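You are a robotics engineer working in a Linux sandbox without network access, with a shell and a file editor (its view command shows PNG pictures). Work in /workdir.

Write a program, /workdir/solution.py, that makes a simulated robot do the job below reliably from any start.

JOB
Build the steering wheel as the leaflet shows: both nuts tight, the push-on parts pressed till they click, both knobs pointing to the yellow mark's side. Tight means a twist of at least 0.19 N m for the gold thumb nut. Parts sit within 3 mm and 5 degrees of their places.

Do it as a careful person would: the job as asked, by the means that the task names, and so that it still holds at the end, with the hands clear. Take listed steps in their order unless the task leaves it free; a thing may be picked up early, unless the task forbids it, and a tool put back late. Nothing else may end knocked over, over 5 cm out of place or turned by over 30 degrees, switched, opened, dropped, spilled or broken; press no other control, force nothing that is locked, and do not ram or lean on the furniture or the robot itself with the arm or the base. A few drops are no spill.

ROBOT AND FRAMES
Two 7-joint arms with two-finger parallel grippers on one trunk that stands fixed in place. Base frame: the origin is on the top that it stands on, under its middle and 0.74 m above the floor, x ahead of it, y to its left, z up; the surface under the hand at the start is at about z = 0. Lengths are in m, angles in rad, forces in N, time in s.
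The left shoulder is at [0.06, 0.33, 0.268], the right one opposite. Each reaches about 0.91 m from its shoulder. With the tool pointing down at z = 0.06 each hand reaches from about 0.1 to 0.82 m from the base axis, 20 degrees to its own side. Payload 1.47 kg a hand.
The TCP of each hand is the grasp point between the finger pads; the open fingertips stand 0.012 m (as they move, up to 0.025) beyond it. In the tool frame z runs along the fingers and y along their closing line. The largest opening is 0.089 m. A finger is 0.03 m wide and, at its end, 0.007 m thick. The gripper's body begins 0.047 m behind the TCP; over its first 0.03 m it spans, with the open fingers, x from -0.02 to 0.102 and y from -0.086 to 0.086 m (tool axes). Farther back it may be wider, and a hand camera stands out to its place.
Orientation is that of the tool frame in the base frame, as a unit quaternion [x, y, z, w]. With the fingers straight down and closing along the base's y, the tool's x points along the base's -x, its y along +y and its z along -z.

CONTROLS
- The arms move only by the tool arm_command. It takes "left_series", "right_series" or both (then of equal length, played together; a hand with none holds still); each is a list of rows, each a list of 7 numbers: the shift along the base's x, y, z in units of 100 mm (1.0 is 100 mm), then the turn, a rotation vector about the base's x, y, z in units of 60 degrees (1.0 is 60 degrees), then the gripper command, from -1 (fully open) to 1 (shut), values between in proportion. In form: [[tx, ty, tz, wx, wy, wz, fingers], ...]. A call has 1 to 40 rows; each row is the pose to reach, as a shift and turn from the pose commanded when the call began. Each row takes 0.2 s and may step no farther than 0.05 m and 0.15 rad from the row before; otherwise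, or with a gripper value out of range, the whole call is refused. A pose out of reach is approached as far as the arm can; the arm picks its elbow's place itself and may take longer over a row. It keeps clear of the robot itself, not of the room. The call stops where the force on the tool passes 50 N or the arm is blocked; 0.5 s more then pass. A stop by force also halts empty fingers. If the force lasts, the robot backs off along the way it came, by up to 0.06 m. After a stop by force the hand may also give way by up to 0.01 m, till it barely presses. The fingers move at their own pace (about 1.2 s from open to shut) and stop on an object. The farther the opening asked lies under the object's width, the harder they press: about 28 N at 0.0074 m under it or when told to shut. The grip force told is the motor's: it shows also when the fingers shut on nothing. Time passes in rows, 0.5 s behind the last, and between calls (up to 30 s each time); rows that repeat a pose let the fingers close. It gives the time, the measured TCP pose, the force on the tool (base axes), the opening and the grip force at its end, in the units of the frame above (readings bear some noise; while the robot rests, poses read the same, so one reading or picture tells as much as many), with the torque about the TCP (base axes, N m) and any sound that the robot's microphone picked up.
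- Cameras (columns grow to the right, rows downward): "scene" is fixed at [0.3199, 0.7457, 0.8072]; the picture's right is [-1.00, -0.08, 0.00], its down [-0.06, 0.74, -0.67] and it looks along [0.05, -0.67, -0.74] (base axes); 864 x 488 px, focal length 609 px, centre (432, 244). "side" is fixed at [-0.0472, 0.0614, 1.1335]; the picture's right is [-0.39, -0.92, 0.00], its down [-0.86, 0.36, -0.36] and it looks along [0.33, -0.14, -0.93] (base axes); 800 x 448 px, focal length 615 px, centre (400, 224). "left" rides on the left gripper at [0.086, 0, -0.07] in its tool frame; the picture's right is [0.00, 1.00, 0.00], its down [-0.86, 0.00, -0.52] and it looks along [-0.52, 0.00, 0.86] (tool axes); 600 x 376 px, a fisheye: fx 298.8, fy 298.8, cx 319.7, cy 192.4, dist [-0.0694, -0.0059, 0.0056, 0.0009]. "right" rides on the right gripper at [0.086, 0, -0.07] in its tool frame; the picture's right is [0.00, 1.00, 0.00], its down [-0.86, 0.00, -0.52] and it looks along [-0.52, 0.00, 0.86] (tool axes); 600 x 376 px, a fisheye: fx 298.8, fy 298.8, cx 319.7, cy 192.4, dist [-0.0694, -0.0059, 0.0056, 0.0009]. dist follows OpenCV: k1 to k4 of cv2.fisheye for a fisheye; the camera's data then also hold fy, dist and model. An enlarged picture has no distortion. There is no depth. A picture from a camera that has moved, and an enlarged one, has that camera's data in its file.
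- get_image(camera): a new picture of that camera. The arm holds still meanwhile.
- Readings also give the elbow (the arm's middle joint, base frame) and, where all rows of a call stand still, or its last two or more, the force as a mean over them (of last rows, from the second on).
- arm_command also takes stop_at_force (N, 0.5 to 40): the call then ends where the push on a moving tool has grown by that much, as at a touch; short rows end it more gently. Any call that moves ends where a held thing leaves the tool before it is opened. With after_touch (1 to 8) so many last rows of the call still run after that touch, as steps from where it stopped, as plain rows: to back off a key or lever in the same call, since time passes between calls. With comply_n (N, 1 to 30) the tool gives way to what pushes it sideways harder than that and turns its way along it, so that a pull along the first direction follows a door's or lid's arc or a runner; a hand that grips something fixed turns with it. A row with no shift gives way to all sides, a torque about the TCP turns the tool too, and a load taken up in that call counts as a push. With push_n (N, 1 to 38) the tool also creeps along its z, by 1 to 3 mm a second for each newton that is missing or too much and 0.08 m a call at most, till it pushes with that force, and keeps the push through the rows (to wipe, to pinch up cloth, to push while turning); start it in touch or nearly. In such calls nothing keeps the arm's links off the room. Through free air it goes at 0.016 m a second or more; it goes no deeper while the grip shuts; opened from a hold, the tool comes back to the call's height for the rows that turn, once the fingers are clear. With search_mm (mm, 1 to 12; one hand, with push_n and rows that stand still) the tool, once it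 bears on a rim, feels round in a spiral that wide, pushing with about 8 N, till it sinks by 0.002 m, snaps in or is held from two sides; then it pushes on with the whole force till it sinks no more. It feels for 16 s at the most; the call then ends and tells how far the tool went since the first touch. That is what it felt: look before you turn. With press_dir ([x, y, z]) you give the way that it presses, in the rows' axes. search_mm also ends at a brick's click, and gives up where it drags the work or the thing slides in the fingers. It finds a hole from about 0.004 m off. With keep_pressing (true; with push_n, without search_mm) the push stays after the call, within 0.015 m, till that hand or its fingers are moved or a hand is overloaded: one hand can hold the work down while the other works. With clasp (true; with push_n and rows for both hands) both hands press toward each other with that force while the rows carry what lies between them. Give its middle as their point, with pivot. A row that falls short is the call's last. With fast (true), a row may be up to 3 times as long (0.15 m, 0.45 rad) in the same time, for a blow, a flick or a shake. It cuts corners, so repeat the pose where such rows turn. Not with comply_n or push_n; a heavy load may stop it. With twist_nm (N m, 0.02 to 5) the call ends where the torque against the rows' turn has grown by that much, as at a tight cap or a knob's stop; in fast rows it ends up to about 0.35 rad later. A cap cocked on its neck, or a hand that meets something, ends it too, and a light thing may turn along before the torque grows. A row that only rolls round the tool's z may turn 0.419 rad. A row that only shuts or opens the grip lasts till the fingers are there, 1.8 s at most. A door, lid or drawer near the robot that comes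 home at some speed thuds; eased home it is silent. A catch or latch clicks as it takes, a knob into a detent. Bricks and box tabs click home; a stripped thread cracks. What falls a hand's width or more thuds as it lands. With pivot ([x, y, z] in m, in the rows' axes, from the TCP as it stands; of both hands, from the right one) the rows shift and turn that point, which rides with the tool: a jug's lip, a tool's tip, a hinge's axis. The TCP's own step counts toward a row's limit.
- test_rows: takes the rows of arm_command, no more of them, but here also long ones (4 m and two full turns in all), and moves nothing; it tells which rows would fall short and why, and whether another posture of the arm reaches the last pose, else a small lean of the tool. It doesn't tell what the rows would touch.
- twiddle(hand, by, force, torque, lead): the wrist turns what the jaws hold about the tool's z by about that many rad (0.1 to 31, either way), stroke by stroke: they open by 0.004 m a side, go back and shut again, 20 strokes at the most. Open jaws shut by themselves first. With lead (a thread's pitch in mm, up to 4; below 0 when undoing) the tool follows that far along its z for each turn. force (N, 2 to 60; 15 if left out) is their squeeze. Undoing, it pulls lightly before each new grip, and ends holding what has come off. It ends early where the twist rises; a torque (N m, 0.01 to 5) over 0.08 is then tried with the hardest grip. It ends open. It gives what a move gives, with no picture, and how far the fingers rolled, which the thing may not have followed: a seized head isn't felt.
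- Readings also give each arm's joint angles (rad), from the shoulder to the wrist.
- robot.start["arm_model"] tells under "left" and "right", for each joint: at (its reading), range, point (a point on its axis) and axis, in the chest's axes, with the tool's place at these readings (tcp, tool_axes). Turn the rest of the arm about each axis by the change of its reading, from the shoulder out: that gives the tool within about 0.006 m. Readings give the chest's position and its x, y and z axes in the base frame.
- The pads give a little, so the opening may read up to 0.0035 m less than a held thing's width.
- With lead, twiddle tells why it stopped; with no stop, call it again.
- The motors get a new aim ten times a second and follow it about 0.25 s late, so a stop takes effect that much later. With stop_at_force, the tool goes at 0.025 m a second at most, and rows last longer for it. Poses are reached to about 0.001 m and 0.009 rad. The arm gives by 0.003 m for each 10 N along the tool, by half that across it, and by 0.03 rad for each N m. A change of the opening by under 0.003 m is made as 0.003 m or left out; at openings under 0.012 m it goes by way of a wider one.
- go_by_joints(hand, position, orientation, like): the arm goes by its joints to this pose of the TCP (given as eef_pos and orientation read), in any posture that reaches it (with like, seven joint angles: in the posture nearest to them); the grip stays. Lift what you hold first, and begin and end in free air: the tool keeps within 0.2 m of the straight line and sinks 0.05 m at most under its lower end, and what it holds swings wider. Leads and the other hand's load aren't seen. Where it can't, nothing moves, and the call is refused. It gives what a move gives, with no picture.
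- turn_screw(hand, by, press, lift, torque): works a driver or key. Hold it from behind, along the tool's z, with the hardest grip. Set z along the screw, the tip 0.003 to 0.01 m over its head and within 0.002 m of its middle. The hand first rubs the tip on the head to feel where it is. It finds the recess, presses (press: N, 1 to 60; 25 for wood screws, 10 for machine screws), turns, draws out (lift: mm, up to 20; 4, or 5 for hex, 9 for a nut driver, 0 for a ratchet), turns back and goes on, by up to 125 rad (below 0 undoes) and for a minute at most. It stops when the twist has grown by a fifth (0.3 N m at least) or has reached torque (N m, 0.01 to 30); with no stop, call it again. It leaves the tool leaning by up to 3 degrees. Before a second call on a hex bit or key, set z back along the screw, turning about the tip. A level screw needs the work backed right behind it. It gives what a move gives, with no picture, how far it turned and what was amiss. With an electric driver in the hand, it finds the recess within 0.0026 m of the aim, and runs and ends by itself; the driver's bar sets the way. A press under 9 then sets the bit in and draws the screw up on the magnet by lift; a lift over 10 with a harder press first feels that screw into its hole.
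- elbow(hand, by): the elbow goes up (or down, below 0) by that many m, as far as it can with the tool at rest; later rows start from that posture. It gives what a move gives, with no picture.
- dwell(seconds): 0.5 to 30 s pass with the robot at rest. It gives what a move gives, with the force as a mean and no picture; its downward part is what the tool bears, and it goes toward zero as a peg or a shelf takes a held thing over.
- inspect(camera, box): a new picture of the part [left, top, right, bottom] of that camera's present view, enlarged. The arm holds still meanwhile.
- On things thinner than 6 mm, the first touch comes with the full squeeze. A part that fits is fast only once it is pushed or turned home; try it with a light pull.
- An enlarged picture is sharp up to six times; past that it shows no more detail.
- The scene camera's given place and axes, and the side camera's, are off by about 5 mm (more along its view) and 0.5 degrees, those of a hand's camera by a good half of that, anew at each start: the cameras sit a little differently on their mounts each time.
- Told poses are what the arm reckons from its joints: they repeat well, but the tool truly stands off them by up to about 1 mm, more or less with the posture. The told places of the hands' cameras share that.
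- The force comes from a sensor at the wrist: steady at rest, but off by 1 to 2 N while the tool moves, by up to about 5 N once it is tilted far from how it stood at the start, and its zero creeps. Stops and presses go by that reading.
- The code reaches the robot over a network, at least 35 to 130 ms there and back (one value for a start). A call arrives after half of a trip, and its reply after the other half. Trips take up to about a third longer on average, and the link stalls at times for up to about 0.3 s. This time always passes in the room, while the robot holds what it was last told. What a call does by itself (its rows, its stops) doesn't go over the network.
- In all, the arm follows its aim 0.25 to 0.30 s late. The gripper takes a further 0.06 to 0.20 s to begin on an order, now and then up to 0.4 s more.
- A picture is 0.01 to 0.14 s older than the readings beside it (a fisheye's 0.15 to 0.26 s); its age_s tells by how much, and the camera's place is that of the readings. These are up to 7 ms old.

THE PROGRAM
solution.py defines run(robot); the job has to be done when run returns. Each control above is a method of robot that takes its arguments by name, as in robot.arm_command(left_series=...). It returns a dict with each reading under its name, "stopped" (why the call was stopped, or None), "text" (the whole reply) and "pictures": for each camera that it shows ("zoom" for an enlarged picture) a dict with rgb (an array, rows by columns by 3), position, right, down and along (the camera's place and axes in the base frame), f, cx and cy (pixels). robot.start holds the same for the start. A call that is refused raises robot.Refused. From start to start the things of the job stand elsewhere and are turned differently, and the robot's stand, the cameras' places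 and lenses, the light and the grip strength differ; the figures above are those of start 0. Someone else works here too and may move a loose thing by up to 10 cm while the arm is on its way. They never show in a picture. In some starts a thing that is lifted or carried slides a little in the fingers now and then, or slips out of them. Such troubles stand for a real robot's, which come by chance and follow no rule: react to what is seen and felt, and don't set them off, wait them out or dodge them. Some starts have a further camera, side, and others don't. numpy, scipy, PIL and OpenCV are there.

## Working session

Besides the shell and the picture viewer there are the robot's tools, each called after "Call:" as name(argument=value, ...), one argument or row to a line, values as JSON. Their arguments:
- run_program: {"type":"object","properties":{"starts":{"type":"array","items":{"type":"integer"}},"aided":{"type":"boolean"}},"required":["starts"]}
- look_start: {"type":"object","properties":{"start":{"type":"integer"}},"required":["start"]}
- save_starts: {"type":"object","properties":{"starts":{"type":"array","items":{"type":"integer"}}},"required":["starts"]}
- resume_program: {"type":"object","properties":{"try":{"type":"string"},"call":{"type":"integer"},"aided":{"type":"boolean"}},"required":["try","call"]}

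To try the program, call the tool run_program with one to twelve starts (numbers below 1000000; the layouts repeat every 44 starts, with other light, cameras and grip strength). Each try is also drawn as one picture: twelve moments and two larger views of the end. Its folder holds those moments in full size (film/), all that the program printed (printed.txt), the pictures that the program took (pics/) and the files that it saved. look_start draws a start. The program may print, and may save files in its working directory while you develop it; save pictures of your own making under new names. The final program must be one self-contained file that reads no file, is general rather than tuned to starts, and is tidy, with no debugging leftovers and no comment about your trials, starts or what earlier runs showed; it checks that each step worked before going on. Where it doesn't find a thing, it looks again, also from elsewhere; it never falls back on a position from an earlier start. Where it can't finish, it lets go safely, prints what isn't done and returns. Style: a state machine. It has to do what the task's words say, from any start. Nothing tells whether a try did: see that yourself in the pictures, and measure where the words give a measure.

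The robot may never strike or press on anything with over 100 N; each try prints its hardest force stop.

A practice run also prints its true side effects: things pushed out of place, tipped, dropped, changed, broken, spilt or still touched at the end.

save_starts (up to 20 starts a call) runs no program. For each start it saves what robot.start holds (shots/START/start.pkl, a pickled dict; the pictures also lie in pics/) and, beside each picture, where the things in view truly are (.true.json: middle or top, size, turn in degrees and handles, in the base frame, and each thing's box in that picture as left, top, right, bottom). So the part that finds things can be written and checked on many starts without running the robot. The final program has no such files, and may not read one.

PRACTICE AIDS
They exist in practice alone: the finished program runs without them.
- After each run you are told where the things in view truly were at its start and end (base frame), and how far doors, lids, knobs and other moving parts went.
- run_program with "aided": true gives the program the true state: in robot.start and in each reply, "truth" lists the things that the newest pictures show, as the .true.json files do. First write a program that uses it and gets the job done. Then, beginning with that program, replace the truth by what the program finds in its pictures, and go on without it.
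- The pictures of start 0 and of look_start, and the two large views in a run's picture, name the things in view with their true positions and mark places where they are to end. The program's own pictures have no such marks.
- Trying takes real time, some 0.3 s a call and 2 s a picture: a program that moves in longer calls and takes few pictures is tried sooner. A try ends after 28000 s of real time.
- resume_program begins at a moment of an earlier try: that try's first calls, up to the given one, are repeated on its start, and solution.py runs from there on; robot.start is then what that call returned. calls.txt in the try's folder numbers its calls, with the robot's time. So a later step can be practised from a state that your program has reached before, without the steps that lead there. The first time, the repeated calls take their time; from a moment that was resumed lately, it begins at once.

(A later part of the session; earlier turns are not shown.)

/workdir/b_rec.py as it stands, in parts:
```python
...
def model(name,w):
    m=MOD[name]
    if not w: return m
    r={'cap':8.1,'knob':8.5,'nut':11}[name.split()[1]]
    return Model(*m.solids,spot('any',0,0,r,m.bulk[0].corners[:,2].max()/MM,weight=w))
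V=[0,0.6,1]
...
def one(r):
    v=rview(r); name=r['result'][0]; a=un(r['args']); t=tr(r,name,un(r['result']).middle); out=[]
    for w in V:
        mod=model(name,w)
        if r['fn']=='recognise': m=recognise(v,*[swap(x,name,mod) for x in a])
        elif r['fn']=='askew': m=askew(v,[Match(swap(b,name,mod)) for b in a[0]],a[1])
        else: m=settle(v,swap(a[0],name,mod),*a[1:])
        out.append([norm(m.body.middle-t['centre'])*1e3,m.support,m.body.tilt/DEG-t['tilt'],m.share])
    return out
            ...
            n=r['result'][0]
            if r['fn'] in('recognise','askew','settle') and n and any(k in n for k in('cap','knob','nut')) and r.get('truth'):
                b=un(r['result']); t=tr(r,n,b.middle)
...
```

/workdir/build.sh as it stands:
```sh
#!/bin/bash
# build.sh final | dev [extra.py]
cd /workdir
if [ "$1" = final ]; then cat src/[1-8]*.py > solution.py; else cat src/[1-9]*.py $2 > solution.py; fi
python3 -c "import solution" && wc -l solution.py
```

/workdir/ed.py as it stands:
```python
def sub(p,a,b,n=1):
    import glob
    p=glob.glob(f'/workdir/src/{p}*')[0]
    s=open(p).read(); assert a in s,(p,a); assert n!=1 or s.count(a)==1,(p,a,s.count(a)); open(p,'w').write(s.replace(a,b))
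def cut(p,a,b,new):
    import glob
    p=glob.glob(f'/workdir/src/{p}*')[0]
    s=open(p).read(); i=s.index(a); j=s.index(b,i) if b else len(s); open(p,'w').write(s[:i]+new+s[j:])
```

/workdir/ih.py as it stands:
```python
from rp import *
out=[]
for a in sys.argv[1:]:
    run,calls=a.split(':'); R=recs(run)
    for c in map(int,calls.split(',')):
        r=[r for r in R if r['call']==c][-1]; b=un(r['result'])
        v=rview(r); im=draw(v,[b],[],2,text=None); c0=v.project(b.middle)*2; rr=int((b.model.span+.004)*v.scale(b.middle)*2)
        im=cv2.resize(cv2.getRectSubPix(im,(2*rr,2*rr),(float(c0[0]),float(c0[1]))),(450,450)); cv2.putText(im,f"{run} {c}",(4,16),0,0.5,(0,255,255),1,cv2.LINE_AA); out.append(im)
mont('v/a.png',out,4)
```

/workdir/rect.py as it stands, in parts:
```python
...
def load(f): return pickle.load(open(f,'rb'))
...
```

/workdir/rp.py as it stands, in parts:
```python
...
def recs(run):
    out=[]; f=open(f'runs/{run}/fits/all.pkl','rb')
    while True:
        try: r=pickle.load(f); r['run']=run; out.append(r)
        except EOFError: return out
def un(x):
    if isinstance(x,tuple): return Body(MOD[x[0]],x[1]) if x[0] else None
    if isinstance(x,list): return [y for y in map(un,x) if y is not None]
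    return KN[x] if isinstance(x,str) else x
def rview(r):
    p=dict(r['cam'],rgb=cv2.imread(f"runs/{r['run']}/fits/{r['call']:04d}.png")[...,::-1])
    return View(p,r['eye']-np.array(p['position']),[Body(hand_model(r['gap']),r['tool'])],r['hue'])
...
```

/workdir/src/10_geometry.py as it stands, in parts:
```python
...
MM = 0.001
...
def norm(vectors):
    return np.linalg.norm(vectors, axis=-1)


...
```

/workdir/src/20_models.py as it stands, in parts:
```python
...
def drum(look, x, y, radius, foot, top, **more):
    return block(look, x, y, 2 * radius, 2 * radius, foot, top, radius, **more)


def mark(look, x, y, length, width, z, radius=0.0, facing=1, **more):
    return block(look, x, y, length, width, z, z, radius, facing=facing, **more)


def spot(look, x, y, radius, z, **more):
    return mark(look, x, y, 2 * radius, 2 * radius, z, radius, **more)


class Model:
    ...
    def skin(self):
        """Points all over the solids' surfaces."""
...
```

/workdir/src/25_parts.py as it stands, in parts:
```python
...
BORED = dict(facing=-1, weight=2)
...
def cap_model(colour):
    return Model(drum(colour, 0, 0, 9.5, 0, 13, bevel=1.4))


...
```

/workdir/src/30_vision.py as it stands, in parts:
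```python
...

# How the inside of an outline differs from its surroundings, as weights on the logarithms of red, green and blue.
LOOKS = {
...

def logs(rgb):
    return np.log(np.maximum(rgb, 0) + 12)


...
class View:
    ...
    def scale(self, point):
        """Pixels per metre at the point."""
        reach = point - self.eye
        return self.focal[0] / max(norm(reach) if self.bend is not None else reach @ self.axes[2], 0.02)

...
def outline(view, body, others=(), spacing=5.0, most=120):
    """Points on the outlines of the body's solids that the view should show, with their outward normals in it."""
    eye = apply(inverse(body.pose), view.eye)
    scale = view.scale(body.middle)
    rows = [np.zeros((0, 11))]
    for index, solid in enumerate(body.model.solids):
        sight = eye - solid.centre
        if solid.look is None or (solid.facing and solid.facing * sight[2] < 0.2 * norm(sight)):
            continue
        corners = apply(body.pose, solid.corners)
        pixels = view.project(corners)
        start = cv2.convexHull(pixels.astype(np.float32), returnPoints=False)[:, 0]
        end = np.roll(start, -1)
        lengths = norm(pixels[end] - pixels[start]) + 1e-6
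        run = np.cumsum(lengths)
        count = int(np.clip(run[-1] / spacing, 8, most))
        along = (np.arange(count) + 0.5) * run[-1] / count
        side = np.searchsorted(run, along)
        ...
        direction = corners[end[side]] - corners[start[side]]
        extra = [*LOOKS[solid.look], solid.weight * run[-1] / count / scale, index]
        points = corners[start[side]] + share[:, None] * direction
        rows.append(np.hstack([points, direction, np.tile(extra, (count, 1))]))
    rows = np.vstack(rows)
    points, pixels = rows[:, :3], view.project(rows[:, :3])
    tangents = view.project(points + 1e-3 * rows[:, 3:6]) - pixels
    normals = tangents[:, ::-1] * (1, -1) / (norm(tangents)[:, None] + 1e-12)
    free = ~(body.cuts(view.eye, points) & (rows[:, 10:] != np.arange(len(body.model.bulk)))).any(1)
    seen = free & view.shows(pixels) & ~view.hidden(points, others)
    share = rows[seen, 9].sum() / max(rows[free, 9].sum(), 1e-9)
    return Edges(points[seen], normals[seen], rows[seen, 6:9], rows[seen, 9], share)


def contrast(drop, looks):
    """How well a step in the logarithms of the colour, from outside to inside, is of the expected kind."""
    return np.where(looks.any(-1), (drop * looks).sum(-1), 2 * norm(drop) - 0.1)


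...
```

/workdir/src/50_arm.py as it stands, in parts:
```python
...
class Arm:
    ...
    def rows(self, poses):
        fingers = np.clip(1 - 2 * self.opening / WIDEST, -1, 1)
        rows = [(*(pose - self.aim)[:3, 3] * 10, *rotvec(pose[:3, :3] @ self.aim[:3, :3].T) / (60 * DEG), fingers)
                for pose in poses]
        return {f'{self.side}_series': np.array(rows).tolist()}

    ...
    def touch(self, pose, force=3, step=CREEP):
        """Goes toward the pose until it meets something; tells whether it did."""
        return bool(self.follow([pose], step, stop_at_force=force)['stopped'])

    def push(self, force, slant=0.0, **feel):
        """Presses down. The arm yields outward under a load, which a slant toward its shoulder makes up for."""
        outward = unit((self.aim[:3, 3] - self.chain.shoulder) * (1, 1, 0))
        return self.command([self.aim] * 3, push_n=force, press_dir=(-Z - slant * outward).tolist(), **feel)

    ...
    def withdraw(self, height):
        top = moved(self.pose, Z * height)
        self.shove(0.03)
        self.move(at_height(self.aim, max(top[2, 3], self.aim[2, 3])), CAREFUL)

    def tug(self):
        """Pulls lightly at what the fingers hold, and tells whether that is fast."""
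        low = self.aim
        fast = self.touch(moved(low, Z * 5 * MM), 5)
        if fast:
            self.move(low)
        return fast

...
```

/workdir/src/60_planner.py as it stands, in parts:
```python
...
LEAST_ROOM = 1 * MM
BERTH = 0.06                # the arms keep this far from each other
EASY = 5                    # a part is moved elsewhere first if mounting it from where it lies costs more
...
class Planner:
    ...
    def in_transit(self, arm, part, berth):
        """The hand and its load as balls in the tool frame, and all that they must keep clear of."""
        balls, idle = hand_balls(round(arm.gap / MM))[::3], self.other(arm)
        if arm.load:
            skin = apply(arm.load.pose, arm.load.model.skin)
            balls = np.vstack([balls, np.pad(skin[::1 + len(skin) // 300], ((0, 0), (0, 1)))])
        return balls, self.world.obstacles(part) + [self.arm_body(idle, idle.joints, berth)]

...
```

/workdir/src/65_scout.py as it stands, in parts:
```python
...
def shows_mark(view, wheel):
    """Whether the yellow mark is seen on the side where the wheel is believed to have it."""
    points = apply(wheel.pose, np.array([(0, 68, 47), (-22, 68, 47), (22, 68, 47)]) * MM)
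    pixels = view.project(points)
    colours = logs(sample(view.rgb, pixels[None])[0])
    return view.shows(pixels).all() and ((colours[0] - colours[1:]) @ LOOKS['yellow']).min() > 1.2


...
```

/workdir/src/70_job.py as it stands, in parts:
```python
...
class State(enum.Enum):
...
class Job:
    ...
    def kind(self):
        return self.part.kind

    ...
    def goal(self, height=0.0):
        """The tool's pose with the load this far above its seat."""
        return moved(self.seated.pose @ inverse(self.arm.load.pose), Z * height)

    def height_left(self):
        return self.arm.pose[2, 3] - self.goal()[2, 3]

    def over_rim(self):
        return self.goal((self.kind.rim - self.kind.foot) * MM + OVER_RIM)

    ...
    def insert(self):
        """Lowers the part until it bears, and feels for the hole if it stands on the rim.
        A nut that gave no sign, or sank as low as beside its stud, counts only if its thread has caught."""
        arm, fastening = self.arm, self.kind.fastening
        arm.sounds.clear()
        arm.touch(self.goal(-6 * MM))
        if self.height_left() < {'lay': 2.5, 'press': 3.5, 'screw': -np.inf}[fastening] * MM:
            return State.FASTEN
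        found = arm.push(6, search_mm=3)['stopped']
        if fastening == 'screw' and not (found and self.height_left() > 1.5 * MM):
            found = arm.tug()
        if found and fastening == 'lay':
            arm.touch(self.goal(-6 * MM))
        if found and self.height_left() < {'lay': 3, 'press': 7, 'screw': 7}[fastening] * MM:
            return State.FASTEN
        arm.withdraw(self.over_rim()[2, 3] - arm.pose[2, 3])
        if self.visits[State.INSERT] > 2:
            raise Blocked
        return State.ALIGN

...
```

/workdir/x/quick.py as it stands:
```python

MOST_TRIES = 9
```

```bash
cd /workdir && python3 - <<'EOF'
from ed import *
cut('30', "# How the inside", "def logs", '''# How the inside of an outline differs from its surroundings: weights on the logarithms of red, green and blue,
# and on a difference of any kind.
LOOKS = {
    'light': (1, 1, 1, 0), 'dark': (-1, -1, -1, 0), 'any': (0, 0, 0, 2), 'faint': (0, 0, 0, 4.5),
    'grey': (7, -7, 0, 0), 'paper': (6, -4, 0, 0), 'carbon': (2, -4, -1, 0), 'red': (3, -1.5, -1.5, 0),
    'orange': (3, -1, -2, 0), 'yellow': (2, 1, -3, 0), 'green': (-2.5, 5, -2.5, 0), 'plain': (2.5, -5, 2.5, 0),
    'blue': (-3, -1, 4, 0), 'purple': (1, -4, 3, 0), 'on orange': (-3, 1, 2, 0), 'on purple': (-1, 4, -3, 0),
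}


''')
sub('30', "rows = [np.zeros((0, 11))]", "rows = [np.zeros((0, 12))]")
sub('30', "(rows[:, 10:] != np.arange", "(rows[:, 11:] != np.arange")
sub('30', "share = rows[seen, 9].sum() / max(rows[free, 9].sum(), 1e-9)", "share = rows[seen, 10].sum() / max(rows[free, 10].sum(), 1e-9)")
sub('30', "rows[seen, 6:9], rows[seen, 9], share)", "rows[seen, 6:10], rows[seen, 10], share)")
sub('30', "return np.where(looks.any(-1), (drop * looks).sum(-1), 2 * norm(drop) - 0.1)", "return (drop * looks[..., :3]).sum(-1) + (norm(drop) - 0.05) * looks[..., 3]")
sub('65', "@ LOOKS['yellow']).min()", "@ LOOKS['yellow'][:3]).min()")
EOF
sed -i "s/spot('any',0,0,r/spot('faint',0,0,r/; s/settle(v,swap(a\[0\],name,mod),\*a\[1:\])/settle(v,swap(a[0],name,mod),*a[1:])/" b_rec.py
sed -i "s/if r\['fn'\] in('recognise','askew','settle') and/if r['fn'] in('recognise','askew','settle') and (r['fn']!='settle' or len(r['args'])==5) and/" b_rec.py
time python3 b_rec.py 025 026 027 029 031 032 034 2>&1 | cut -c1-160
```

```text
('askew', 'false') 125 0 err [120.84 130.72 143.58] su [0.   0.33 0.57 0.94] >.65: 28 tilt bad 62
('askew', 'false') 125 0.6 err [120.84 129.74 143.54] su [0.   0.31 0.54 0.92] >.65: 24 tilt bad 58
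('askew', 'false') 125 1 err [120.84 129.03 143.52] su [0.   0.35 0.54 0.89] >.65: 23 tilt bad 60
('askew', 'raised') 156 0 err [ 4.67 11.03 23.41] su [0.61 0.85 0.91 1.  ] >.65: 64 tilt bad 22
('askew', 'raised') 156 0.6 err [ 3.65 11.63 23.82] su [0.61 0.68 0.81 0.91] >.65: 59 tilt bad 31
('askew', 'raised') 156 1 err [ 2.77  4.96 14.17] su [0.58 0.69 0.79 0.89] >.65: 60 tilt bad 24
('recognise', 'false') 101 0 err [ 256.48  368.41 1011.97] su [0.   0.28 0.39 0.77] >.65: 16 tilt bad 49
('recognise', 'false') 101 0.6 err [ 258.28  367.3  1011.97] su [0.   0.27 0.36 0.74] >.65: 15 tilt bad 50
('recognise', 'false') 101 1 err [ 258.33  368.18 1011.97] su [0.   0.27 0.4  0.74] >.65: 14 tilt bad 58
('recognise', 'flat') 764 0 err [1.36 1.93 2.28] su [0.93 0.97 0.99 1.  ] >.65: 70 tilt bad 0
('recognise', 'flat') 764 0.6 err [1.37 1.92 2.26] su [0.87 0.91 0.93 0.98] >.65: 70 tilt bad 0
('recognise', 'flat') 764 1 err [1.37 1.92 2.23] su [0.83 0.88 0.91 0.97] >.65: 70 tilt bad 0
('recognise', 'raised') 76 0 err [2.09 2.76 3.67] su [0.9  0.94 0.98 0.99] >.65: 70 tilt bad 4
('recognise', 'raised') 76 0.6 err [1.92 2.36 2.97] su [0.81 0.88 0.91 0.98] >.65: 70 tilt bad 0
('recognise', 'raised') 76 1 err [1.88 2.25 2.86] su [0.78 0.86 0.88 0.98] >.65: 69 tilt bad 0
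('recognise', 'tipped') 37 0 err [1.98 2.24 2.7 ] su [0.78 0.93 0.97 1.  ] >.65: 37 tilt bad 0
('recognise', 'tipped') 37 0.6 err [1.98 2.24 2.7 ] su [0.78 0.93 0.96 1.  ] >.65: 36 tilt bad 0
('recognise', 'tipped') 37 1 err [1.98 2.29 3.03] su [0.75 0.92 0.95 1.  ] >.65: 36 tilt bad 0
('settle', 'raised') 425 0 err [1.69 2.07 2.32] su [0.95 0.97 0.99 1.  ] >.65: 69 tilt bad 1
('settle', 'raised') 425 0.6 err [1.71 2.13 2.44] su [0.86 0.9  0.92 0.95] >.65: 69 tilt bad 1
('settle', 'raised') 425 1 err [1.78 2.16 2.51] su [0.79 0.87 0.9  0.94] >.65: 69 tilt bad 1
real	4m33.082s
user	8m39.780s
sys	0m2.907s
```

```bash
cd /workdir && python3 - <<'EOF'
import pickle, numpy as np
np.set_printoptions(precision=2,suppress=True,linewidth=200)
for k in ['recognise_tipped','recognise_raised','askew_raised','settle_raised']:
    L,E=pickle.load(open(f'v/rec_{k}.pkl','rb'))
    print(k)
    for l,e in zip(L,E):
        if (k!='askew_raised' and (e[2,1]<0.76 or l[0]=='034_start58' or abs(e[0,0]-e[2,0])>2)) or (k=='askew_raised' and (e[0,1]>.65)!=(e[2,1]>.65)): print('  ',*l,e[0,:3],e[1,:3],e[2,:3])
EOF
```

```text
recognise_tipped
   027_start8 753 green cap [6.15 0.88 0.01] [ 8.3   0.41 -0.  ] [ 8.3  0.4 -0. ]
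   034_start55 360 orange knob [ 2.18  0.94 -0.  ] [ 2.18  0.94 -0.  ] [ 3.62  0.71 -0.02]
recognise_raised
   027_start8 808 blue cap [13.04  0.99 19.73] [1.68 0.86 0.  ] [1.7  0.86 0.  ]
   029_start18 268 thumb nut [3.91 0.88 0.  ] [3.82 0.92 0.01] [27.02  0.52 10.24]
   029_start22 341 thumb nut [2.33 0.92 0.01] [2.02 0.79 0.01] [2.24 0.74 0.  ]
   034_start58 432 yellow cap [  3.     0.9  -19.12] [2.36 0.96 0.19] [2.38 0.96 0.23]
   034_start58 435 yellow cap [2.59 0.92 0.39] [2.24 0.92 0.39] [2.23 0.92 0.4 ]
   034_start58 438 yellow cap [ 14.98   0.85 -35.  ] [1.76 0.96 6.88] [1.84 0.96 5.74]
   034_start58 450 yellow cap [ 2.08  1.   -1.39] [1.88 0.98 0.03] [1.87 0.97 0.06]
   034_start58 453 yellow cap [2.3  0.96 5.06] [1.8  0.96 4.81] [1.79 0.96 4.5 ]
   034_start58 457 yellow cap [20.34  0.91 33.3 ] [ 2.06  0.76 -1.3 ] [ 2.1   0.79 -0.9 ]
   034_start58 461 yellow cap [2.38 0.99 4.59] [2.33 0.97 0.32] [2.22 0.96 0.23]
askew_raised
   027_start11 557 purple knob [ 5.66  0.68 35.21] [ 5.58  0.61 35.39] [ 5.19  0.58 35.13]
   027_start8 678 yellow cap [14.98  0.64  0.  ] [2.23 0.66 0.  ] [2.19 0.66 0.  ]
   027_start8 678 yellow cap [32.81  0.9  26.89] [37.47  0.64 17.21] [2.29 0.64 0.  ]
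   027_start8 805 blue cap [ 2.57  0.84 13.16] [1.81 0.65 4.04] [1.77 0.62 4.32]
   029_start22 355 thumb nut [ 6.91  0.82 42.11] [ 4.09  0.71 45.78] [ 2.47  0.59 49.84]
   029_start22 452 thumb nut [3.65 0.9  0.  ] [3.66 0.67 0.  ] [3.54 0.59 0.  ]
settle_raised
   029_start21 784 green cap [2.05 0.91 0.37] [2.02 0.78 0.64] [2.04 0.72 0.69]
   029_start24 380 red cap [1.79 0.95 0.3 ] [1.8  0.8  0.13] [1.81 0.74 0.14]
   034_start58 425 yellow cap [  4.29   0.51 -34.84] [  4.58   0.21 -34.89] [  3.56   0.25 -34.84]
```

```bash
cd /workdir && python3 - <<'EOF'
from ed import *
sub('25', "Model(drum(colour, 0, 0, 9.5, 0, 13, bevel=1.4))", "Model(drum(colour, 0, 0, 9.5, 0, 13, bevel=1.4), spot('faint', 0, 0, 8.1, 13, weight=0.7))") if 'bevel=1.4' in open('src/25_parts.py').read() else None
EOF
grep -n "cap_model\|knob_model\|^NUT" -A2 src/2*.py | head -30
```

```text
src/25_parts.py:41:NUT = Model(
src/25_parts.py-42-    drum('yellow', 0, 0, 12, 4.5, 15, bevel=1.3), drum('yellow', 0, 0, 7.5, 0, 4.5),
src/25_parts.py-43-    spot('dark', 0, 0, 4, 14.5), spot('dark', 0, 0, 3.35, 0.3, **BORED))
--
src/25_parts.py:55:def cap_model(colour):
src/25_parts.py-56-    return Model(drum(colour, 0, 0, 9.5, 0, 13, bevel=1.4), spot('faint', 0, 0, 8.1, 13, weight=0.7))
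src/25_parts.py-57-
--
src/25_parts.py:59:def knob_model(colour):
src/25_parts.py-60-    return Model(drum(colour, 0, 0, 10.3, 0, 18, bevel=2.2), mark(f'on {colour}', 0, 4.25, 2.4, 8.5, 18.1, weight=2))
src/25_parts.py-61-
--
src/28_kinds.py:37:    return Kind(f'{colour} cap', cap_model(colour), tint, 10, ROUND_RESTS, 0,
src/28_kinds.py-38-                Pinch((0, 0, 6), 19, (0, 5.5), (3.5, 5.5)), (seat,), 71, 77, 'press')
src/28_kinds.py-39-
--
src/28_kinds.py:42:    return Kind(f'{colour} knob', knob_model(colour), tint, 11, ROUND_RESTS, FULL,
src/28_kinds.py-43-                Pinch((0, 0, 8), 20, (0, 7.5), (4.5, 7)), (seat,), 71, 77, 'press', pointer=True)
src/28_kinds.py-44-
```

```bash
cd /workdir && python3 - <<'EOF'
from ed import *
sub('25', "    return Model(drum(colour, 0, 0, 10.3, 0, 18, bevel=2.2), mark(f'on {colour}', 0, 4.25, 2.4, 8.5, 18.1, weight=2))",
"""    return Model(drum(colour, 0, 0, 10.3, 0, 18, bevel=2.2), spot('faint', 0, 0, 8.5, 18, weight=0.5),
                 mark(f'on {colour}', 0, 4.25, 2.4, 8.5, 18.1, weight=2))""")
sub('25', "    spot('dark', 0, 0, 4, 14.5), spot('dark', 0, 0, 3.35, 0.3, **BORED))", "    spot('faint', 0, 0, 11, 15, weight=0.5), spot('dark', 0, 0, 4, 14.5), spot('dark', 0, 0, 3.35, 0.3, **BORED))")
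sub('30', """        if solid.look is None or (solid.facing and solid.facing * sight[2] < 0.2 * norm(sight)):
            continue
""", """        averted = solid.facing and solid.facing * sight[2] < 0.2 * norm(sight)
        if solid.look is None or averted or (solid.look == 'faint' and scale < CLOSE_UP):
            continue
""")
sub('30', "\n\n\ndef logs", "\nCLOSE_UP = 3 / MM           # pixels per metre from which faint edges are sought\n\n\ndef logs")
EOF
cat > t_scale.py <<'EOF'
from b_inh import *
import collections
G=collections.defaultdict(list)
for run in ['034_start58','034_start55','029_start22','027_start8']:
    for r in recs(run):
        n=r['result'][0]
        if n and any(k in n for k in('cap','knob','nut')): G[r['fn'],r['state']].append(rview(r).scale(un(r['result']).middle)/1e3)
for k in G: print(k,len(G[k]),np.percentile(G[k],[0,10,50,100]))
EOF
python3 t_scale.py; python3 ih.py 027_start8:753 034_start55:360 029_start18:268 034_start58:425
```

```text
('recognise', 'APPROACH') 122 [ 7.37  8.    8.71 12.75]
('in_fingers', 'ALIGN') 27 [4.33 4.39 4.52 5.48]
('settle', 'CHECK') 32 [4.21 4.25 4.37 4.6 ]
('recognise', 'SET_DOWN') 7 [6.58 6.77 7.5  7.62]
('recognise', 'FIND') 10 [1.13 1.16 2.18 5.98]
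('askew', 'FIND') 130 [0.64 0.71 1.31 1.58]
```

View /workdir/v/a.png

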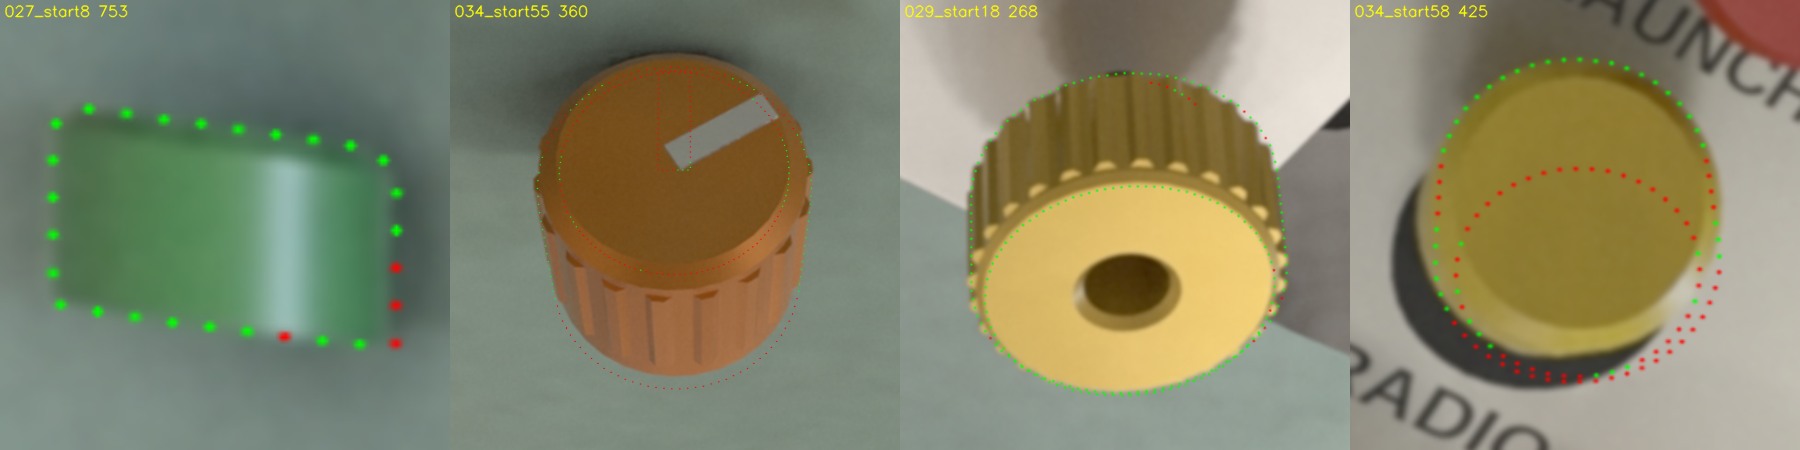

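```bash
cd /workdir && cat > heights.py <<'EOF'
import re,sys,glob,collections,numpy as np
np.set_printoptions(precision=1,suppress=True,linewidth=220)
GAP={'cap':18,'knob':18,'grip':20,'bar':20,'display':22,'board':37,'plate':21}
G=collections.defaultdict(list)
for g in sys.argv[1:]:
  for f in sorted(glob.glob(f'runs/{g}_*/log.txt')):
    L=open(f).read().split('\n')
    pos=lambda l:(lambda m:m and float(m.group(1).split()[2]))(re.match(r'\s+\d+ t\d+ \S+ [lr] \[([^]]*)\]',l))
    for i,l in enumerate(L):
        if l.startswith('== INSERT') and 'nut' not in l:
            k=re.match(r'== INSERT (.*?) \(',l).group(1).split()[-1]
            z0=next(pos(x) for x in L[i::-1] if pos(x)); blk=[]
            for x in L[i+1:]:
                if x.startswith('=='): break
                blk.append(x)
            zs=[pos(x) for x in blk if pos(x)]
            S=any('search_mm' in x for x in blk)
            G[k,S].append((round(zs[0]-z0+GAP[k],1),round(zs[1]-z0+GAP[k],1)) if S else round(zs[0]-z0+GAP[k],1))
for k in sorted(G):
    print(k,len(G[k]), sorted(G[k]) if k[1] else (np.percentile(G[k],[0,5,50,95]),sorted(G[k])[-6:]))
EOF
python3 heights.py 029 030 032 033 034
```

```text
('bar', False) 36 (array([-0.2,  0.2,  0.9,  1.4]), [1.2, 1.2, 1.3, 1.3, 1.6, 1.7])
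('bar', True) 8 [(5.8, 0.0), (6.1, 0.3), (6.2, -0.3), (6.2, -0.3), (6.3, 1.5), (7.1, -0.8), (7.4, -0.3), (8.1, 1.6)]
('board', False) 45 (array([-1.2, -1. , -0.3,  0.4]), [0.3, 0.3, 0.3, 0.4, 0.6, 21.9])
('board', True) 1 [(24.0, -1.0)]
('cap', False) 98 (array([-0.2,  0.3,  1.5,  3.3]), [3.3, 3.5, 3.5, 3.5, 3.5, 3.6])
('cap', True) 57 [(3.3, -0.2), (3.7, 1.0), (3.8, 1.2), (3.8, 1.3), (3.8, 1.5), (3.8, 1.7), (3.9, 0.0), (3.9, 0.5), (3.9, 1.5), (4.0, 0.7), (4.0, 1.2), (4.0, 1.4), (4.1, 1.3), (4.2, 1.1), (4.2, 1.5), (4.2, 1.7), (4.2, 1.8), (4.3, 1.0), (4.3, 1.6), (4.3, 1.7), (4.3, 1.8), (4.3, 2.3), (4.4, 1.5), (4.4, 1.7), (4.4, 1.8), (4.4, 1.8), (4.4, 2.0), (4.4, 2.0), (4.4, 2.3), (4.5, 1.7), (4.5, 1.8), (4.5, 2.2), (4.6, 1.4), (4.6, 1.6), (4.6, 1.7), (4.7, 2.1), (4.9, 1.5), (4.9, 2.1), (4.9, 2.2), (5.1, 2.0), (5.1, 2.7), (5.1, 2.8), (5.2, 1.3), (5.2, 2.1), (5.2, 2.7), (5.3, 2.2), (5.5, 2.7), (5.6, 2.8), (5.7, 2.4), (5.7, 2.6), (5.7, 2.8), (5.8, 1.1), (6.2, 2.8), (6.4, 2.8), (6.8, 2.7), (8.6, 4.2), (9.2, 4.5)]
('display', False) 42 (array([0.6, 0.7, 1.2, 1.7]), [1.6, 1.6, 1.7, 1.7, 1.8, 2.0])
('display', True) 2 [(5.9, 5.0), (9.1, 1.4)]
('grip', False) 60 (array([-4.6, -2.3, -0.9, -0.1]), [-0.2, -0.2, -0.1, 0.0, 0.1, 2.7])
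('grip', True) 18 [(4.0, -2.0), (4.5, -2.1), (4.5, -0.7), (4.6, -1.5), (4.8, -0.9), (4.9, -0.9), (5.0, -0.9), (5.0, -0.4), (5.1, -0.9), (5.2, -0.9), (5.2, -0.7), (5.3, -0.7), (5.4, -1.2), (5.5, -0.6), (6.2, 0.1), (7.8, 1.0), (7.8, 2.5), (8.6, 2.6)]
('knob', False) 48 (array([0.4, 1. , 1.6, 2.6]), [2.2, 2.4, 2.5, 2.6, 2.8, 4.0])
('knob', True) 32 [(2.9, -0.3), (3.2, 0.3), (3.3, 1.1), (3.6, 1.1), (3.7, 0.9), (3.8, 0.1), (3.8, 1.0), (3.8, 1.2), (3.8, 1.4), (3.9, 1.0), (3.9, 1.6), (4.0, 1.0), (4.0, 1.2), (4.0, 1.6), (4.1, 0.9), (4.2, 1.0), (4.2, 1.6), (4.3, 1.3), (4.3, 1.4), (4.3, 1.7), (4.3, 1.9), (4.4, 1.5), (4.4, 1.6), (4.5, 1.2), (4.5, 1.4), (4.5, 1.6), (4.5, 2.0), (4.6, 1.7), (4.7, 1.7), (4.8, 1.5), (4.9, 1.9), (5.8, 2.5)]
('plate', False) 43 (array([-0.9, -0.7, -0.1,  0.6]), [0.5, 0.5, 0.6, 0.6, 0.6, 0.7])
('plate', True) 2 [(4.8, -0.5), (7.6, -1.3)]
```

```bash
cd /workdir && python3 - <<'EOF'
from ed import *
cut('70', "        if self.height_left() < {'lay': 2.5", "        arm.withdraw(self.over_rim()[2, 3]", '''        if fastening != 'screw' and self.height_left() < 2.6 * MM:
            return State.FASTEN
        found = arm.push(6, search_mm=3)['stopped']
        if fastening == 'screw' and not (found and self.height_left() > 1.5 * MM):
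            found = arm.tug()
        elif fastening == 'press':
            found = found or self.height_left() < 3.5 * MM
        elif fastening == 'lay' and found:
            arm.touch(self.goal(-6 * MM))
        if found and self.height_left() < (3 if fastening == 'lay' else 7) * MM:
            return State.FASTEN
''')
EOF
grep -n "def insert" -A24 src/70_job.py; grep -n "RAISED" -B6 runs/034_start63/log.txt | cut -c1-330; grep -h "REFUSED" runs/03[34]_*/log.txt | cut -c1-200 | sort | uniq -c
```

```text
218:    def insert(self):
219-        """Lowers the part until it bears, and feels for the hole if it stands on the rim.
220-        A nut that gave no sign, or sank as low as beside its stud, counts only if its thread has caught."""
221-        arm, fastening = self.arm, self.kind.fastening
222-        arm.sounds.clear()
223-        arm.touch(self.goal(-6 * MM))
224-        if fastening != 'screw' and self.height_left() < 2.6 * MM:
225-            return State.FASTEN
226-        found = arm.push(6, search_mm=3)['stopped']
227-        if fastening == 'screw' and not (found and self.height_left() > 1.5 * MM):
228-            found = arm.tug()
229-        elif fastening == 'press':
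230-            found = found or self.height_left() < 3.5 * MM
231-        elif fastening == 'lay' and found:
232-            arm.touch(self.goal(-6 * MM))
233-        if found and self.height_left() < (3 if fastening == 'lay' else 7) * MM:
234-            return State.FASTEN
235-        arm.withdraw(self.over_rim()[2, 3] - arm.pose[2, 3])
236-        if self.visits[State.INSERT] > 2:
237-            raise Blocked
238-        return State.ALIGN
239-
240-    def fasten(self):
241-        """Screws a nut tight, and lets go. A push-on part is pressed only when it has been seen to stand right."""
242-        self.felt_home = self.screw() if self.kind.fastening == 'screw' else self.kind.fastening == 'lay'
785-    641 t1156 arm_1 l [355.9 214.7  54.2] y-162.5 l0.1 g44.7 F[ 0.  -0.3 -0.1] q[ 0.3 -0.1  0.   2.8  0.   0.5  0.7] 
786-    642 t1158 arm_7 l [356.5 214.4  27.8] y-162.5 l0.2 g44.7 F[ 0.2 -0.2 -0.2] q[ 0.3 -0.   0.   2.8 -0.   0.4  0.7] {'stop_at_force': 5}
787-    643 t1159 arm_1 l [356.4 214.4  28.7] y-162.5 l0.2 g28.1 F[ 0.  -0.3 -0.1] q[ 0.3 -0.   0.   2.8 -0.   0.4  0.7] 
788-    644 t1160 arm_3 l [356.3 214.6  54.1] y-162.5 l-0.2 g28.1 F[ 0.2 -0.4 -0.6] q[ 0.3 -0.1  0.   2.8  0.   0.5  0.7] 
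789-== CARRY hand grip (-118, 0) t1160 real 3976
790-    646 t1163 arm_9 l [378.9 109.5  91.5] y-179.9 l-0.7 g28.1 F[-0.2 27.8  3.4] q[ 0.5 -0.   0.2  2.5 -0.   0.7  0.7] 
791:   RAISED Blocked ['carry:1906', 'bring:1874', 'follow:981', 'command:969', 'conclude:965']
      8     REFUSED go_by_joints it found no way there; nothing moved
```

```bash
cd /workdir && sed -n '772,815p' runs/034_start63/log.txt | sed -E 's/ q\[[^]]*\]//; s/ +/ /g' | cut -c1-260; grep -n "^64[4-9]" runs/034_start63/calls.txt | cut -c1-900; ls runs/034_start63/film runs/034_start63/pics | tail -32 | tr '\n' ' '
```

```text
== CHOOSE hand grip (118, 0) t1140 real 3937
== PLAN hand grip (-118, 0) t1140 real 3937
 plan left cost 1.4 turn 3.141592653589793 open 44 from [-162.6 -0. ] to [380.1 95.6 74.4] [179.1 -0. ] 0.0s
== APPROACH hand grip (-118, 0) t1140 real 3937
 630 t1143 go_b0 r [ 414.2 -415.3 305.3] y150.3 l0.2 g49.9 F[-0.4 0.5 1.1] 
 631 t1144 go_b0 r [ 185.1 -546. 480.1] y120.1 l0.1 g49.9 F[-1.1 0.5 0.9] 
 632 t1147 go_b0 l [381. 442.7 300.9] y-140.8 l0.2 g49.9 F[ 0.2 -0.5 -0.2] 
 633 t1149 go_b0 l [355.7 214.5 117.9] y-162.6 l0.3 g49.9 F[ 0.2 -0.3 0. ] 
 recognise #635 sh1.00 su1.00 ev258 hand grip [354.9 214. 10. ] y107.5 t0.0 ERR [-1.1 -0. 0. ] y0.5 T0
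 636 t1152 arm_1 l [355.8 214.8 118. ] y-162.5 l0.1 g44.7 F[ 0.1 -0.3 0.1] 
 637 t1153 arm_2 l [354.6 213.7 63.3] y-162.6 l0.1 g44.7 F[-0.1 -0.3 -0.2] 
 recognise #639 sh1.00 su0.91 ev205 hand grip [356.5 214.4 10. ] y107.4 t0.0 ERR [0.5 0.4 0. ] y0.4 T0
== GRASP hand grip (-118, 0) t1154 real 3964
 641 t1156 arm_1 l [355.9 214.7 54.2] y-162.5 l0.1 g44.7 F[ 0. -0.3 -0.1] 
 642 t1158 arm_7 l [356.5 214.4 27.8] y-162.5 l0.2 g44.7 F[ 0.2 -0.2 -0.2] {'stop_at_force': 5}
 643 t1159 arm_1 l [356.4 214.4 28.7] y-162.5 l0.2 g28.1 F[ 0. -0.3 -0.1] 
 644 t1160 arm_3 l [356.3 214.6 54.1] y-162.5 l-0.2 g28.1 F[ 0.2 -0.4 -0.6] 
== CARRY hand grip (-118, 0) t1160 real 3976
 646 t1163 arm_9 l [378.9 109.5 91.5] y-179.9 l-0.7 g28.1 F[-0.2 27.8 3.4] 
 RAISED Blocked ['carry:1906', 'bring:1874', 'follow:981', 'command:969', 'conclude:965']
== BLOCKED hand grip (-118, 0) t1163 real 3986
 647 t1165 arm_2 l [380.2 93.8 124.5] y179.2 l-0.0 g28.7 F[ 0.4 -0.3 -0.8] {'stop_at_force': 20}
== SET_DOWN hand grip (-118, 0) t1165 real 3992
 649 t1168 arm_12 l [374.8 250.4 48.9] y179.3 l-0.0 g28.7 F[ 0.2 -0.2 -0.8] 
 650 t1170 arm_8 l [374.5 250.5 40.2] y179.2 l0.1 g28.7 F[-0.7 0.4 0.6] {'stop_at_force': 3} stopped in row 5 (left hand): the force on the tool changed by as much as was asked; the commanded pose now lies on the row's line, as far along as th
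 651 t1170 arm_1 l [374.5 250.5 40.1] y179.3 l0.1 g40.3 F[ 0. -0.2 -0.2] 
 652 t1172 arm_3 l [374.5 250.8 130.3] y179.3 l0.1 g40.3 F[-0.1 -0.4 -0.1] 
 653 t1173 arm_1 l [374.4 250.9 130.1] y179.3 l0.1 g50.5 F[ 0.1 -0.2 -0.2] 
 recognise #655 sh1.00 su1.00 ev260 hand grip [373. 255.6 10. ] y89.5 t0.0 ERR [-1. -0.4 0. ] y0.5 T0
== PLAN hand grip (-118, 0) t1174 real 4015
 plan left cost 1.4 turn 3.141592653589793 open 44 from [179.5 -0. ] to [380.1 95.6 74.4] [179.1 -0. ] 0.1s
== APPROACH hand grip (-118, 0) t1174 real 4015
 656 t1176 go_b0 l [372.6 255.6 117.8] y179.2 l-0.0 g50.5 F[-0.1 -0.5 -0.3] 
 recognise #658 sh1.00 su1.00 ev259 hand grip [373.1 255.7 10. ] y89.5 t0.0 ERR [-0.9 -0.3 0. ] y0.5 T0
 659 t1180 arm_1 l [372.8 255.6 118. ] y179.3 l-0.0 g44.4 F[-0.1 -0.5 -0.2] 
 660 t1181 arm_2 l [373.3 255.9 62.4] y179.3 l-0.1 g44.4 F[ 0. -0.4 -0.2] 
 recognise #662 sh1.00 su0.91 ev204 hand grip [374.7 255.8 10. ] y89.5 t0.1 ERR [ 0.7 -0.2 0. ] y0.5 T0
== GRASP hand grip (-118, 0) t1182 real 4029
 664 t1184 arm_1 l [374.5 255.7 54.4] y179.3 l-0.1 g44.4 F[ 0.2 -0.5 -0.3] 
 665 t1186 arm_7 l [374.9 255.5 28.1] y179.3 l-0.1 g44.4 F[ 0.3 -0.6 -0.3] {'stop_at_force': 5}
 666 t1187 arm_1 l [374.9 255.4 28.1] y179.3 l-0.1 g28.1 F[ 0.1 -0.6 0.4] 
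 667 t1188 arm_3 l [374.5 255.5 54.3] y179.3 l-0.0 g28.1 F[ 0.2 -0.4 -0.8] 
== CARRY hand grip (-118, 0) t1188 real 4043
 669 t1192 arm_12 l [379.6 95.4 94.6] y179.2 l-0.0 g28.7 F[-0.2 -0.6 -0.3] 
644:644 1160.4 s arm_command
645:645 1160.5 s test_rows
646:646 1163.0 s arm_command
647:647 1164.8 s arm_command
648:648 1165.0 s test_rows
649:649 1168.0 s arm_command
648_zoom.json 648_zoom.png 651_zoom.json 651_zoom.png 655_zoom.json 655_zoom.png 664_zoom.json 664_zoom.png 667_zoom.json 667_zoom.png 675_zoom.json 675_zoom.png 685_zoom.json 685_zoom.png 691_zoom.json 691_zoom.png 695_zoom.json 695_zoom.png 711_zoom.json 711_zoom.png 714_zoom.json 714_zoom.png 718_zoom.json 718_zoom.png 727_zoom.json 727_zoom.png 731_zoom.json 731_zoom.png 740_zoom.json 740_zoom.png 749_zoom.json 749_zoom.png 
```

```bash
cd /workdir && python3 - <<'EOF'
from ed import *
sub('60', """            balls = np.vstack([balls, np.pad(skin[::1 + len(skin) // 300], ((0, 0), (0, 1)))])
""", """            skin = np.pad(skin[::1 + len(skin) // 300], ((0, 0), (0, 1)))
            balls = np.vstack([balls, skin, skin + (0, 0, SAG, 0)])
""")
sub('60', """BERTH = 0.06 """, """SAG = 8 * MM                # a load may slide down this far in the fingers on its way
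BERTH = 0.06 """)
EOF
./build.sh dev x/quick.py; sed -n 1,40p t_route.py | cut -c1-200
```

```text
2208 solution.py
import t_plan
from t_plan import *
def why(pl,arm,goal,part):
    balls,obs=pl.in_transit(arm,part,0); nm=lambda b:{id(STAND):'stand',id(WHEEL):'wheel',id(LEAFLET):'leaf'}.get(id(b.model),'walls' if b is pl.world.walls else 'arm' if b is obs[-1] else 'part')
    print('  route',arm.side,arm.aim[:3,3],arm.joints,'->',goal[:3,3],arm.chain.solve(goal))
    for detours,height in itertools.product(((),(0,1)),(.08,.19,.36)):
        ends=[at_height(p,max(p[2,3],height)) for p in (arm.aim,goal)]
        J=[arm.joints if height<=arm.aim[2,3] else arm.chain.solve(ends[0],arm.joints)]+[arm.chain.solve(p) for p in [*[pl.drawn_in(arm,ends[e]) for e in detours],ends[1]]]
        if any(j is None for j in J): print('    ',detours,height,'ik',[j is not None for j in J]); continue
        o=[]
        for li,leg in enumerate(zip(J,J[1:])):
            Q=pl.sweep(*leg); bad={}
            for i,(q,mg) in enumerate(Q):
                t=arm.chain.frames(q)[0]
                for b in obs:
                    h=b.clearance(placed(balls,t)); l=b.clearance(arm.chain.balls(q)) if b.model.span>.1 else 1
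                    if h<=mg: bad.setdefault('h-'+nm(b),[]).append((i,round(h*1e3)))
                    if l<=0: bad.setdefault('l-'+nm(b),[]).append((i,round(l*1e3)))
            o+=[f'leg{li}/{len(Q)} {k} {v[0][0]}-{v[-1][0]} min{min(x[1] for x in v)}' for k,v in bad.items()]
        print('    ',detours,height,o)
r0=Planner.routes; seen=[0]
def routes(s,arm,goal,part):
    x=next(r0(s,arm,goal,part),None)
    if x is None and seen[0]<2: seen[0]+=1; why(s,arm,goal,part)
    if x: yield x
Planner.routes=routes
for s in map(int,sys.argv[1:]): seen[0]=0; print('START',s); t_plan.print=lambda *a,**k:None; play(s,*setup(s),None)
```

```bash
cd /workdir && cat t_plan.py | cut -c1-220 | head -60; (timeout 550 python3 t_plan.py 0 1 2 3 4 5 6 7 > o1.txt 2>&1 &  timeout 550 python3 t_plan.py 8 9 10 11 12 13 14 15 > o2.txt 2>&1; wait); cat o1.txt o2.txt | grep -c mount; cat o1.txt o2.txt | grep -iE "NO|swing|Error" | head
```

```text
from t_leads import *
class Fake:
    def __init__(s,st): s.start=st
def setup(s):
    st=load(f'shots/{s}/start.pkl'); T=truth(s); w=World(); w.wheel=twheel(T); w.leaflet=tleaf(T)
    loc=apply(inverse(w.wheel.pose),np.dstack([FLOOR,FLOOR[...,0]*0])); w.add_table((abs(loc[...,0])<.65)&(abs(loc[...,1])<.415))
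    for k in KINDS:
        for p,t in zip(w.missing(k),[t for t in T if NAMES[k.name] in t['name']]): p.body=tbody(t,k)
    rd=dict(st); r=Fake(st); arms=[Arm(r,rd,h) for h in('left','right')]
    return w,arms,Planner(w,arms)
def desc(g,p):
    P=p.body.pose@g.grip; y,l=tool_angles(P); y2,l2=tool_angles(g.goal)
    return f"{g.arm.side[0]} c{g.cost:.1f} w{g.width*1e3:.0f} op{(g.opening-g.width)*500:.0f} d{norm(P[:2,3]-g.arm.chain.shoulder[:2]):.2f} lean {l/DEG:.0f}>{l2/DEG:.0f}"
def put(arm,pose,gap=None,joints=None):
    q=arm.chain.solve(pose) if joints is None else joints; r=arm.readings; h=arm.side
    r[h+'_eef_pos']=pose[:3,3]; r[h+'_orientation']=Rotation.from_matrix(pose[:3,:3]).as_quat(); r[h+'_joint angles']=q; arm.aim=pose
    if gap: r[h+'_finger_gap']=gap
def ways(pl,g,p,k):
    "checks the routes to the grasp and on to the goal"
    arm,idle=g.arm,pl.other(g.arm); out=''; P=p.body.pose@g.grip
    for a,goal in ((idle,pl.parking(idle)),(arm,pl.way_up(P,HOVER))):
        if not np.allclose(a.aim,goal) and next(pl.routes(a,goal,None),None) is None: out+=f' NOROUTE-{a.side}'
        put(a,goal)
    low=arm.chain.solve(P); put(arm,pl.way_up(P,LEAD_IN),g.width,arm.chain.solve(pl.way_up(P,LEAD_IN),low)); b=p.body; p.body=None; arm.load=Body(k.model,inverse(g.grip))
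    goal=moved(g.goal,Z*(.02 if g.turn is None else (k.rim-k.foot)*MM+OVER_RIM))
    if arm.joints is None or pl.low_route(arm,goal,p) is None:
        out+=' nolow'
        if next(pl.routes(arm,goal,p),None) is None: out+=' NOCARRY'
    arm.load=None; p.body=b; put(arm,moved(g.goal,Z*.045),.05); return out
def play(s,w,arms,pl,verbose):
    t0=time.time(); out=[]
    for k in KINDS:
        for seat in k.seats:
            p=min([p for p in w.parts if p.kind is k and not p.seat],key=lambda p:apart(p.body.pose,w.seat_pose(k,seat)))
            for it in range(5):
                t1=time.time(); g=pl.best(p,seat); dt=time.time()-t1
                if not g: out.append(f'\n   NONE {k.name} {p.body.middle} {dt:.1f}s'); break
                x=ways(pl,g,p,k)
                if g.turn is not None:
                    if g.cost>4 or dt>6 or x or verbose: out.append(f'\n   mount {k.name} {p.body.middle} {desc(g,p)} {dt:.1f}s{x}')
                    break
                if x or verbose or dt>6 or g.cost>6 or it>1 or False: out.append(f'\n   shift{it} {k.name} {p.body.middle} {desc(g,p)} {dt:.1f}s{x}')
                p.body=pl.fallen(k,Body(k.model,g.goal@inverse(g.grip)))
            p.seat=seat; p.body=None
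    print(s,'%.0fs'%(time.time()-t0),*out,flush=True)
if __name__=='__main__':
  for s in map(int,sys.argv[1:]): play(s,*setup(s),len(sys.argv)==2)
1
   mount face plate [ 0.64 -0.3   0.01] r c2.6 w26 op8 d0.55 lean -0>-0 0.1s nolow
   shift0 hand grip [0.07 0.18 0.01] l c1.4 w28 op8 d0.15 lean -30>-30 0.6s nolow
   shift0 light bar [0.73 0.3  0.01] l c1.7 w56 op8 d0.65 lean 60>-30 0.3s nolow
```

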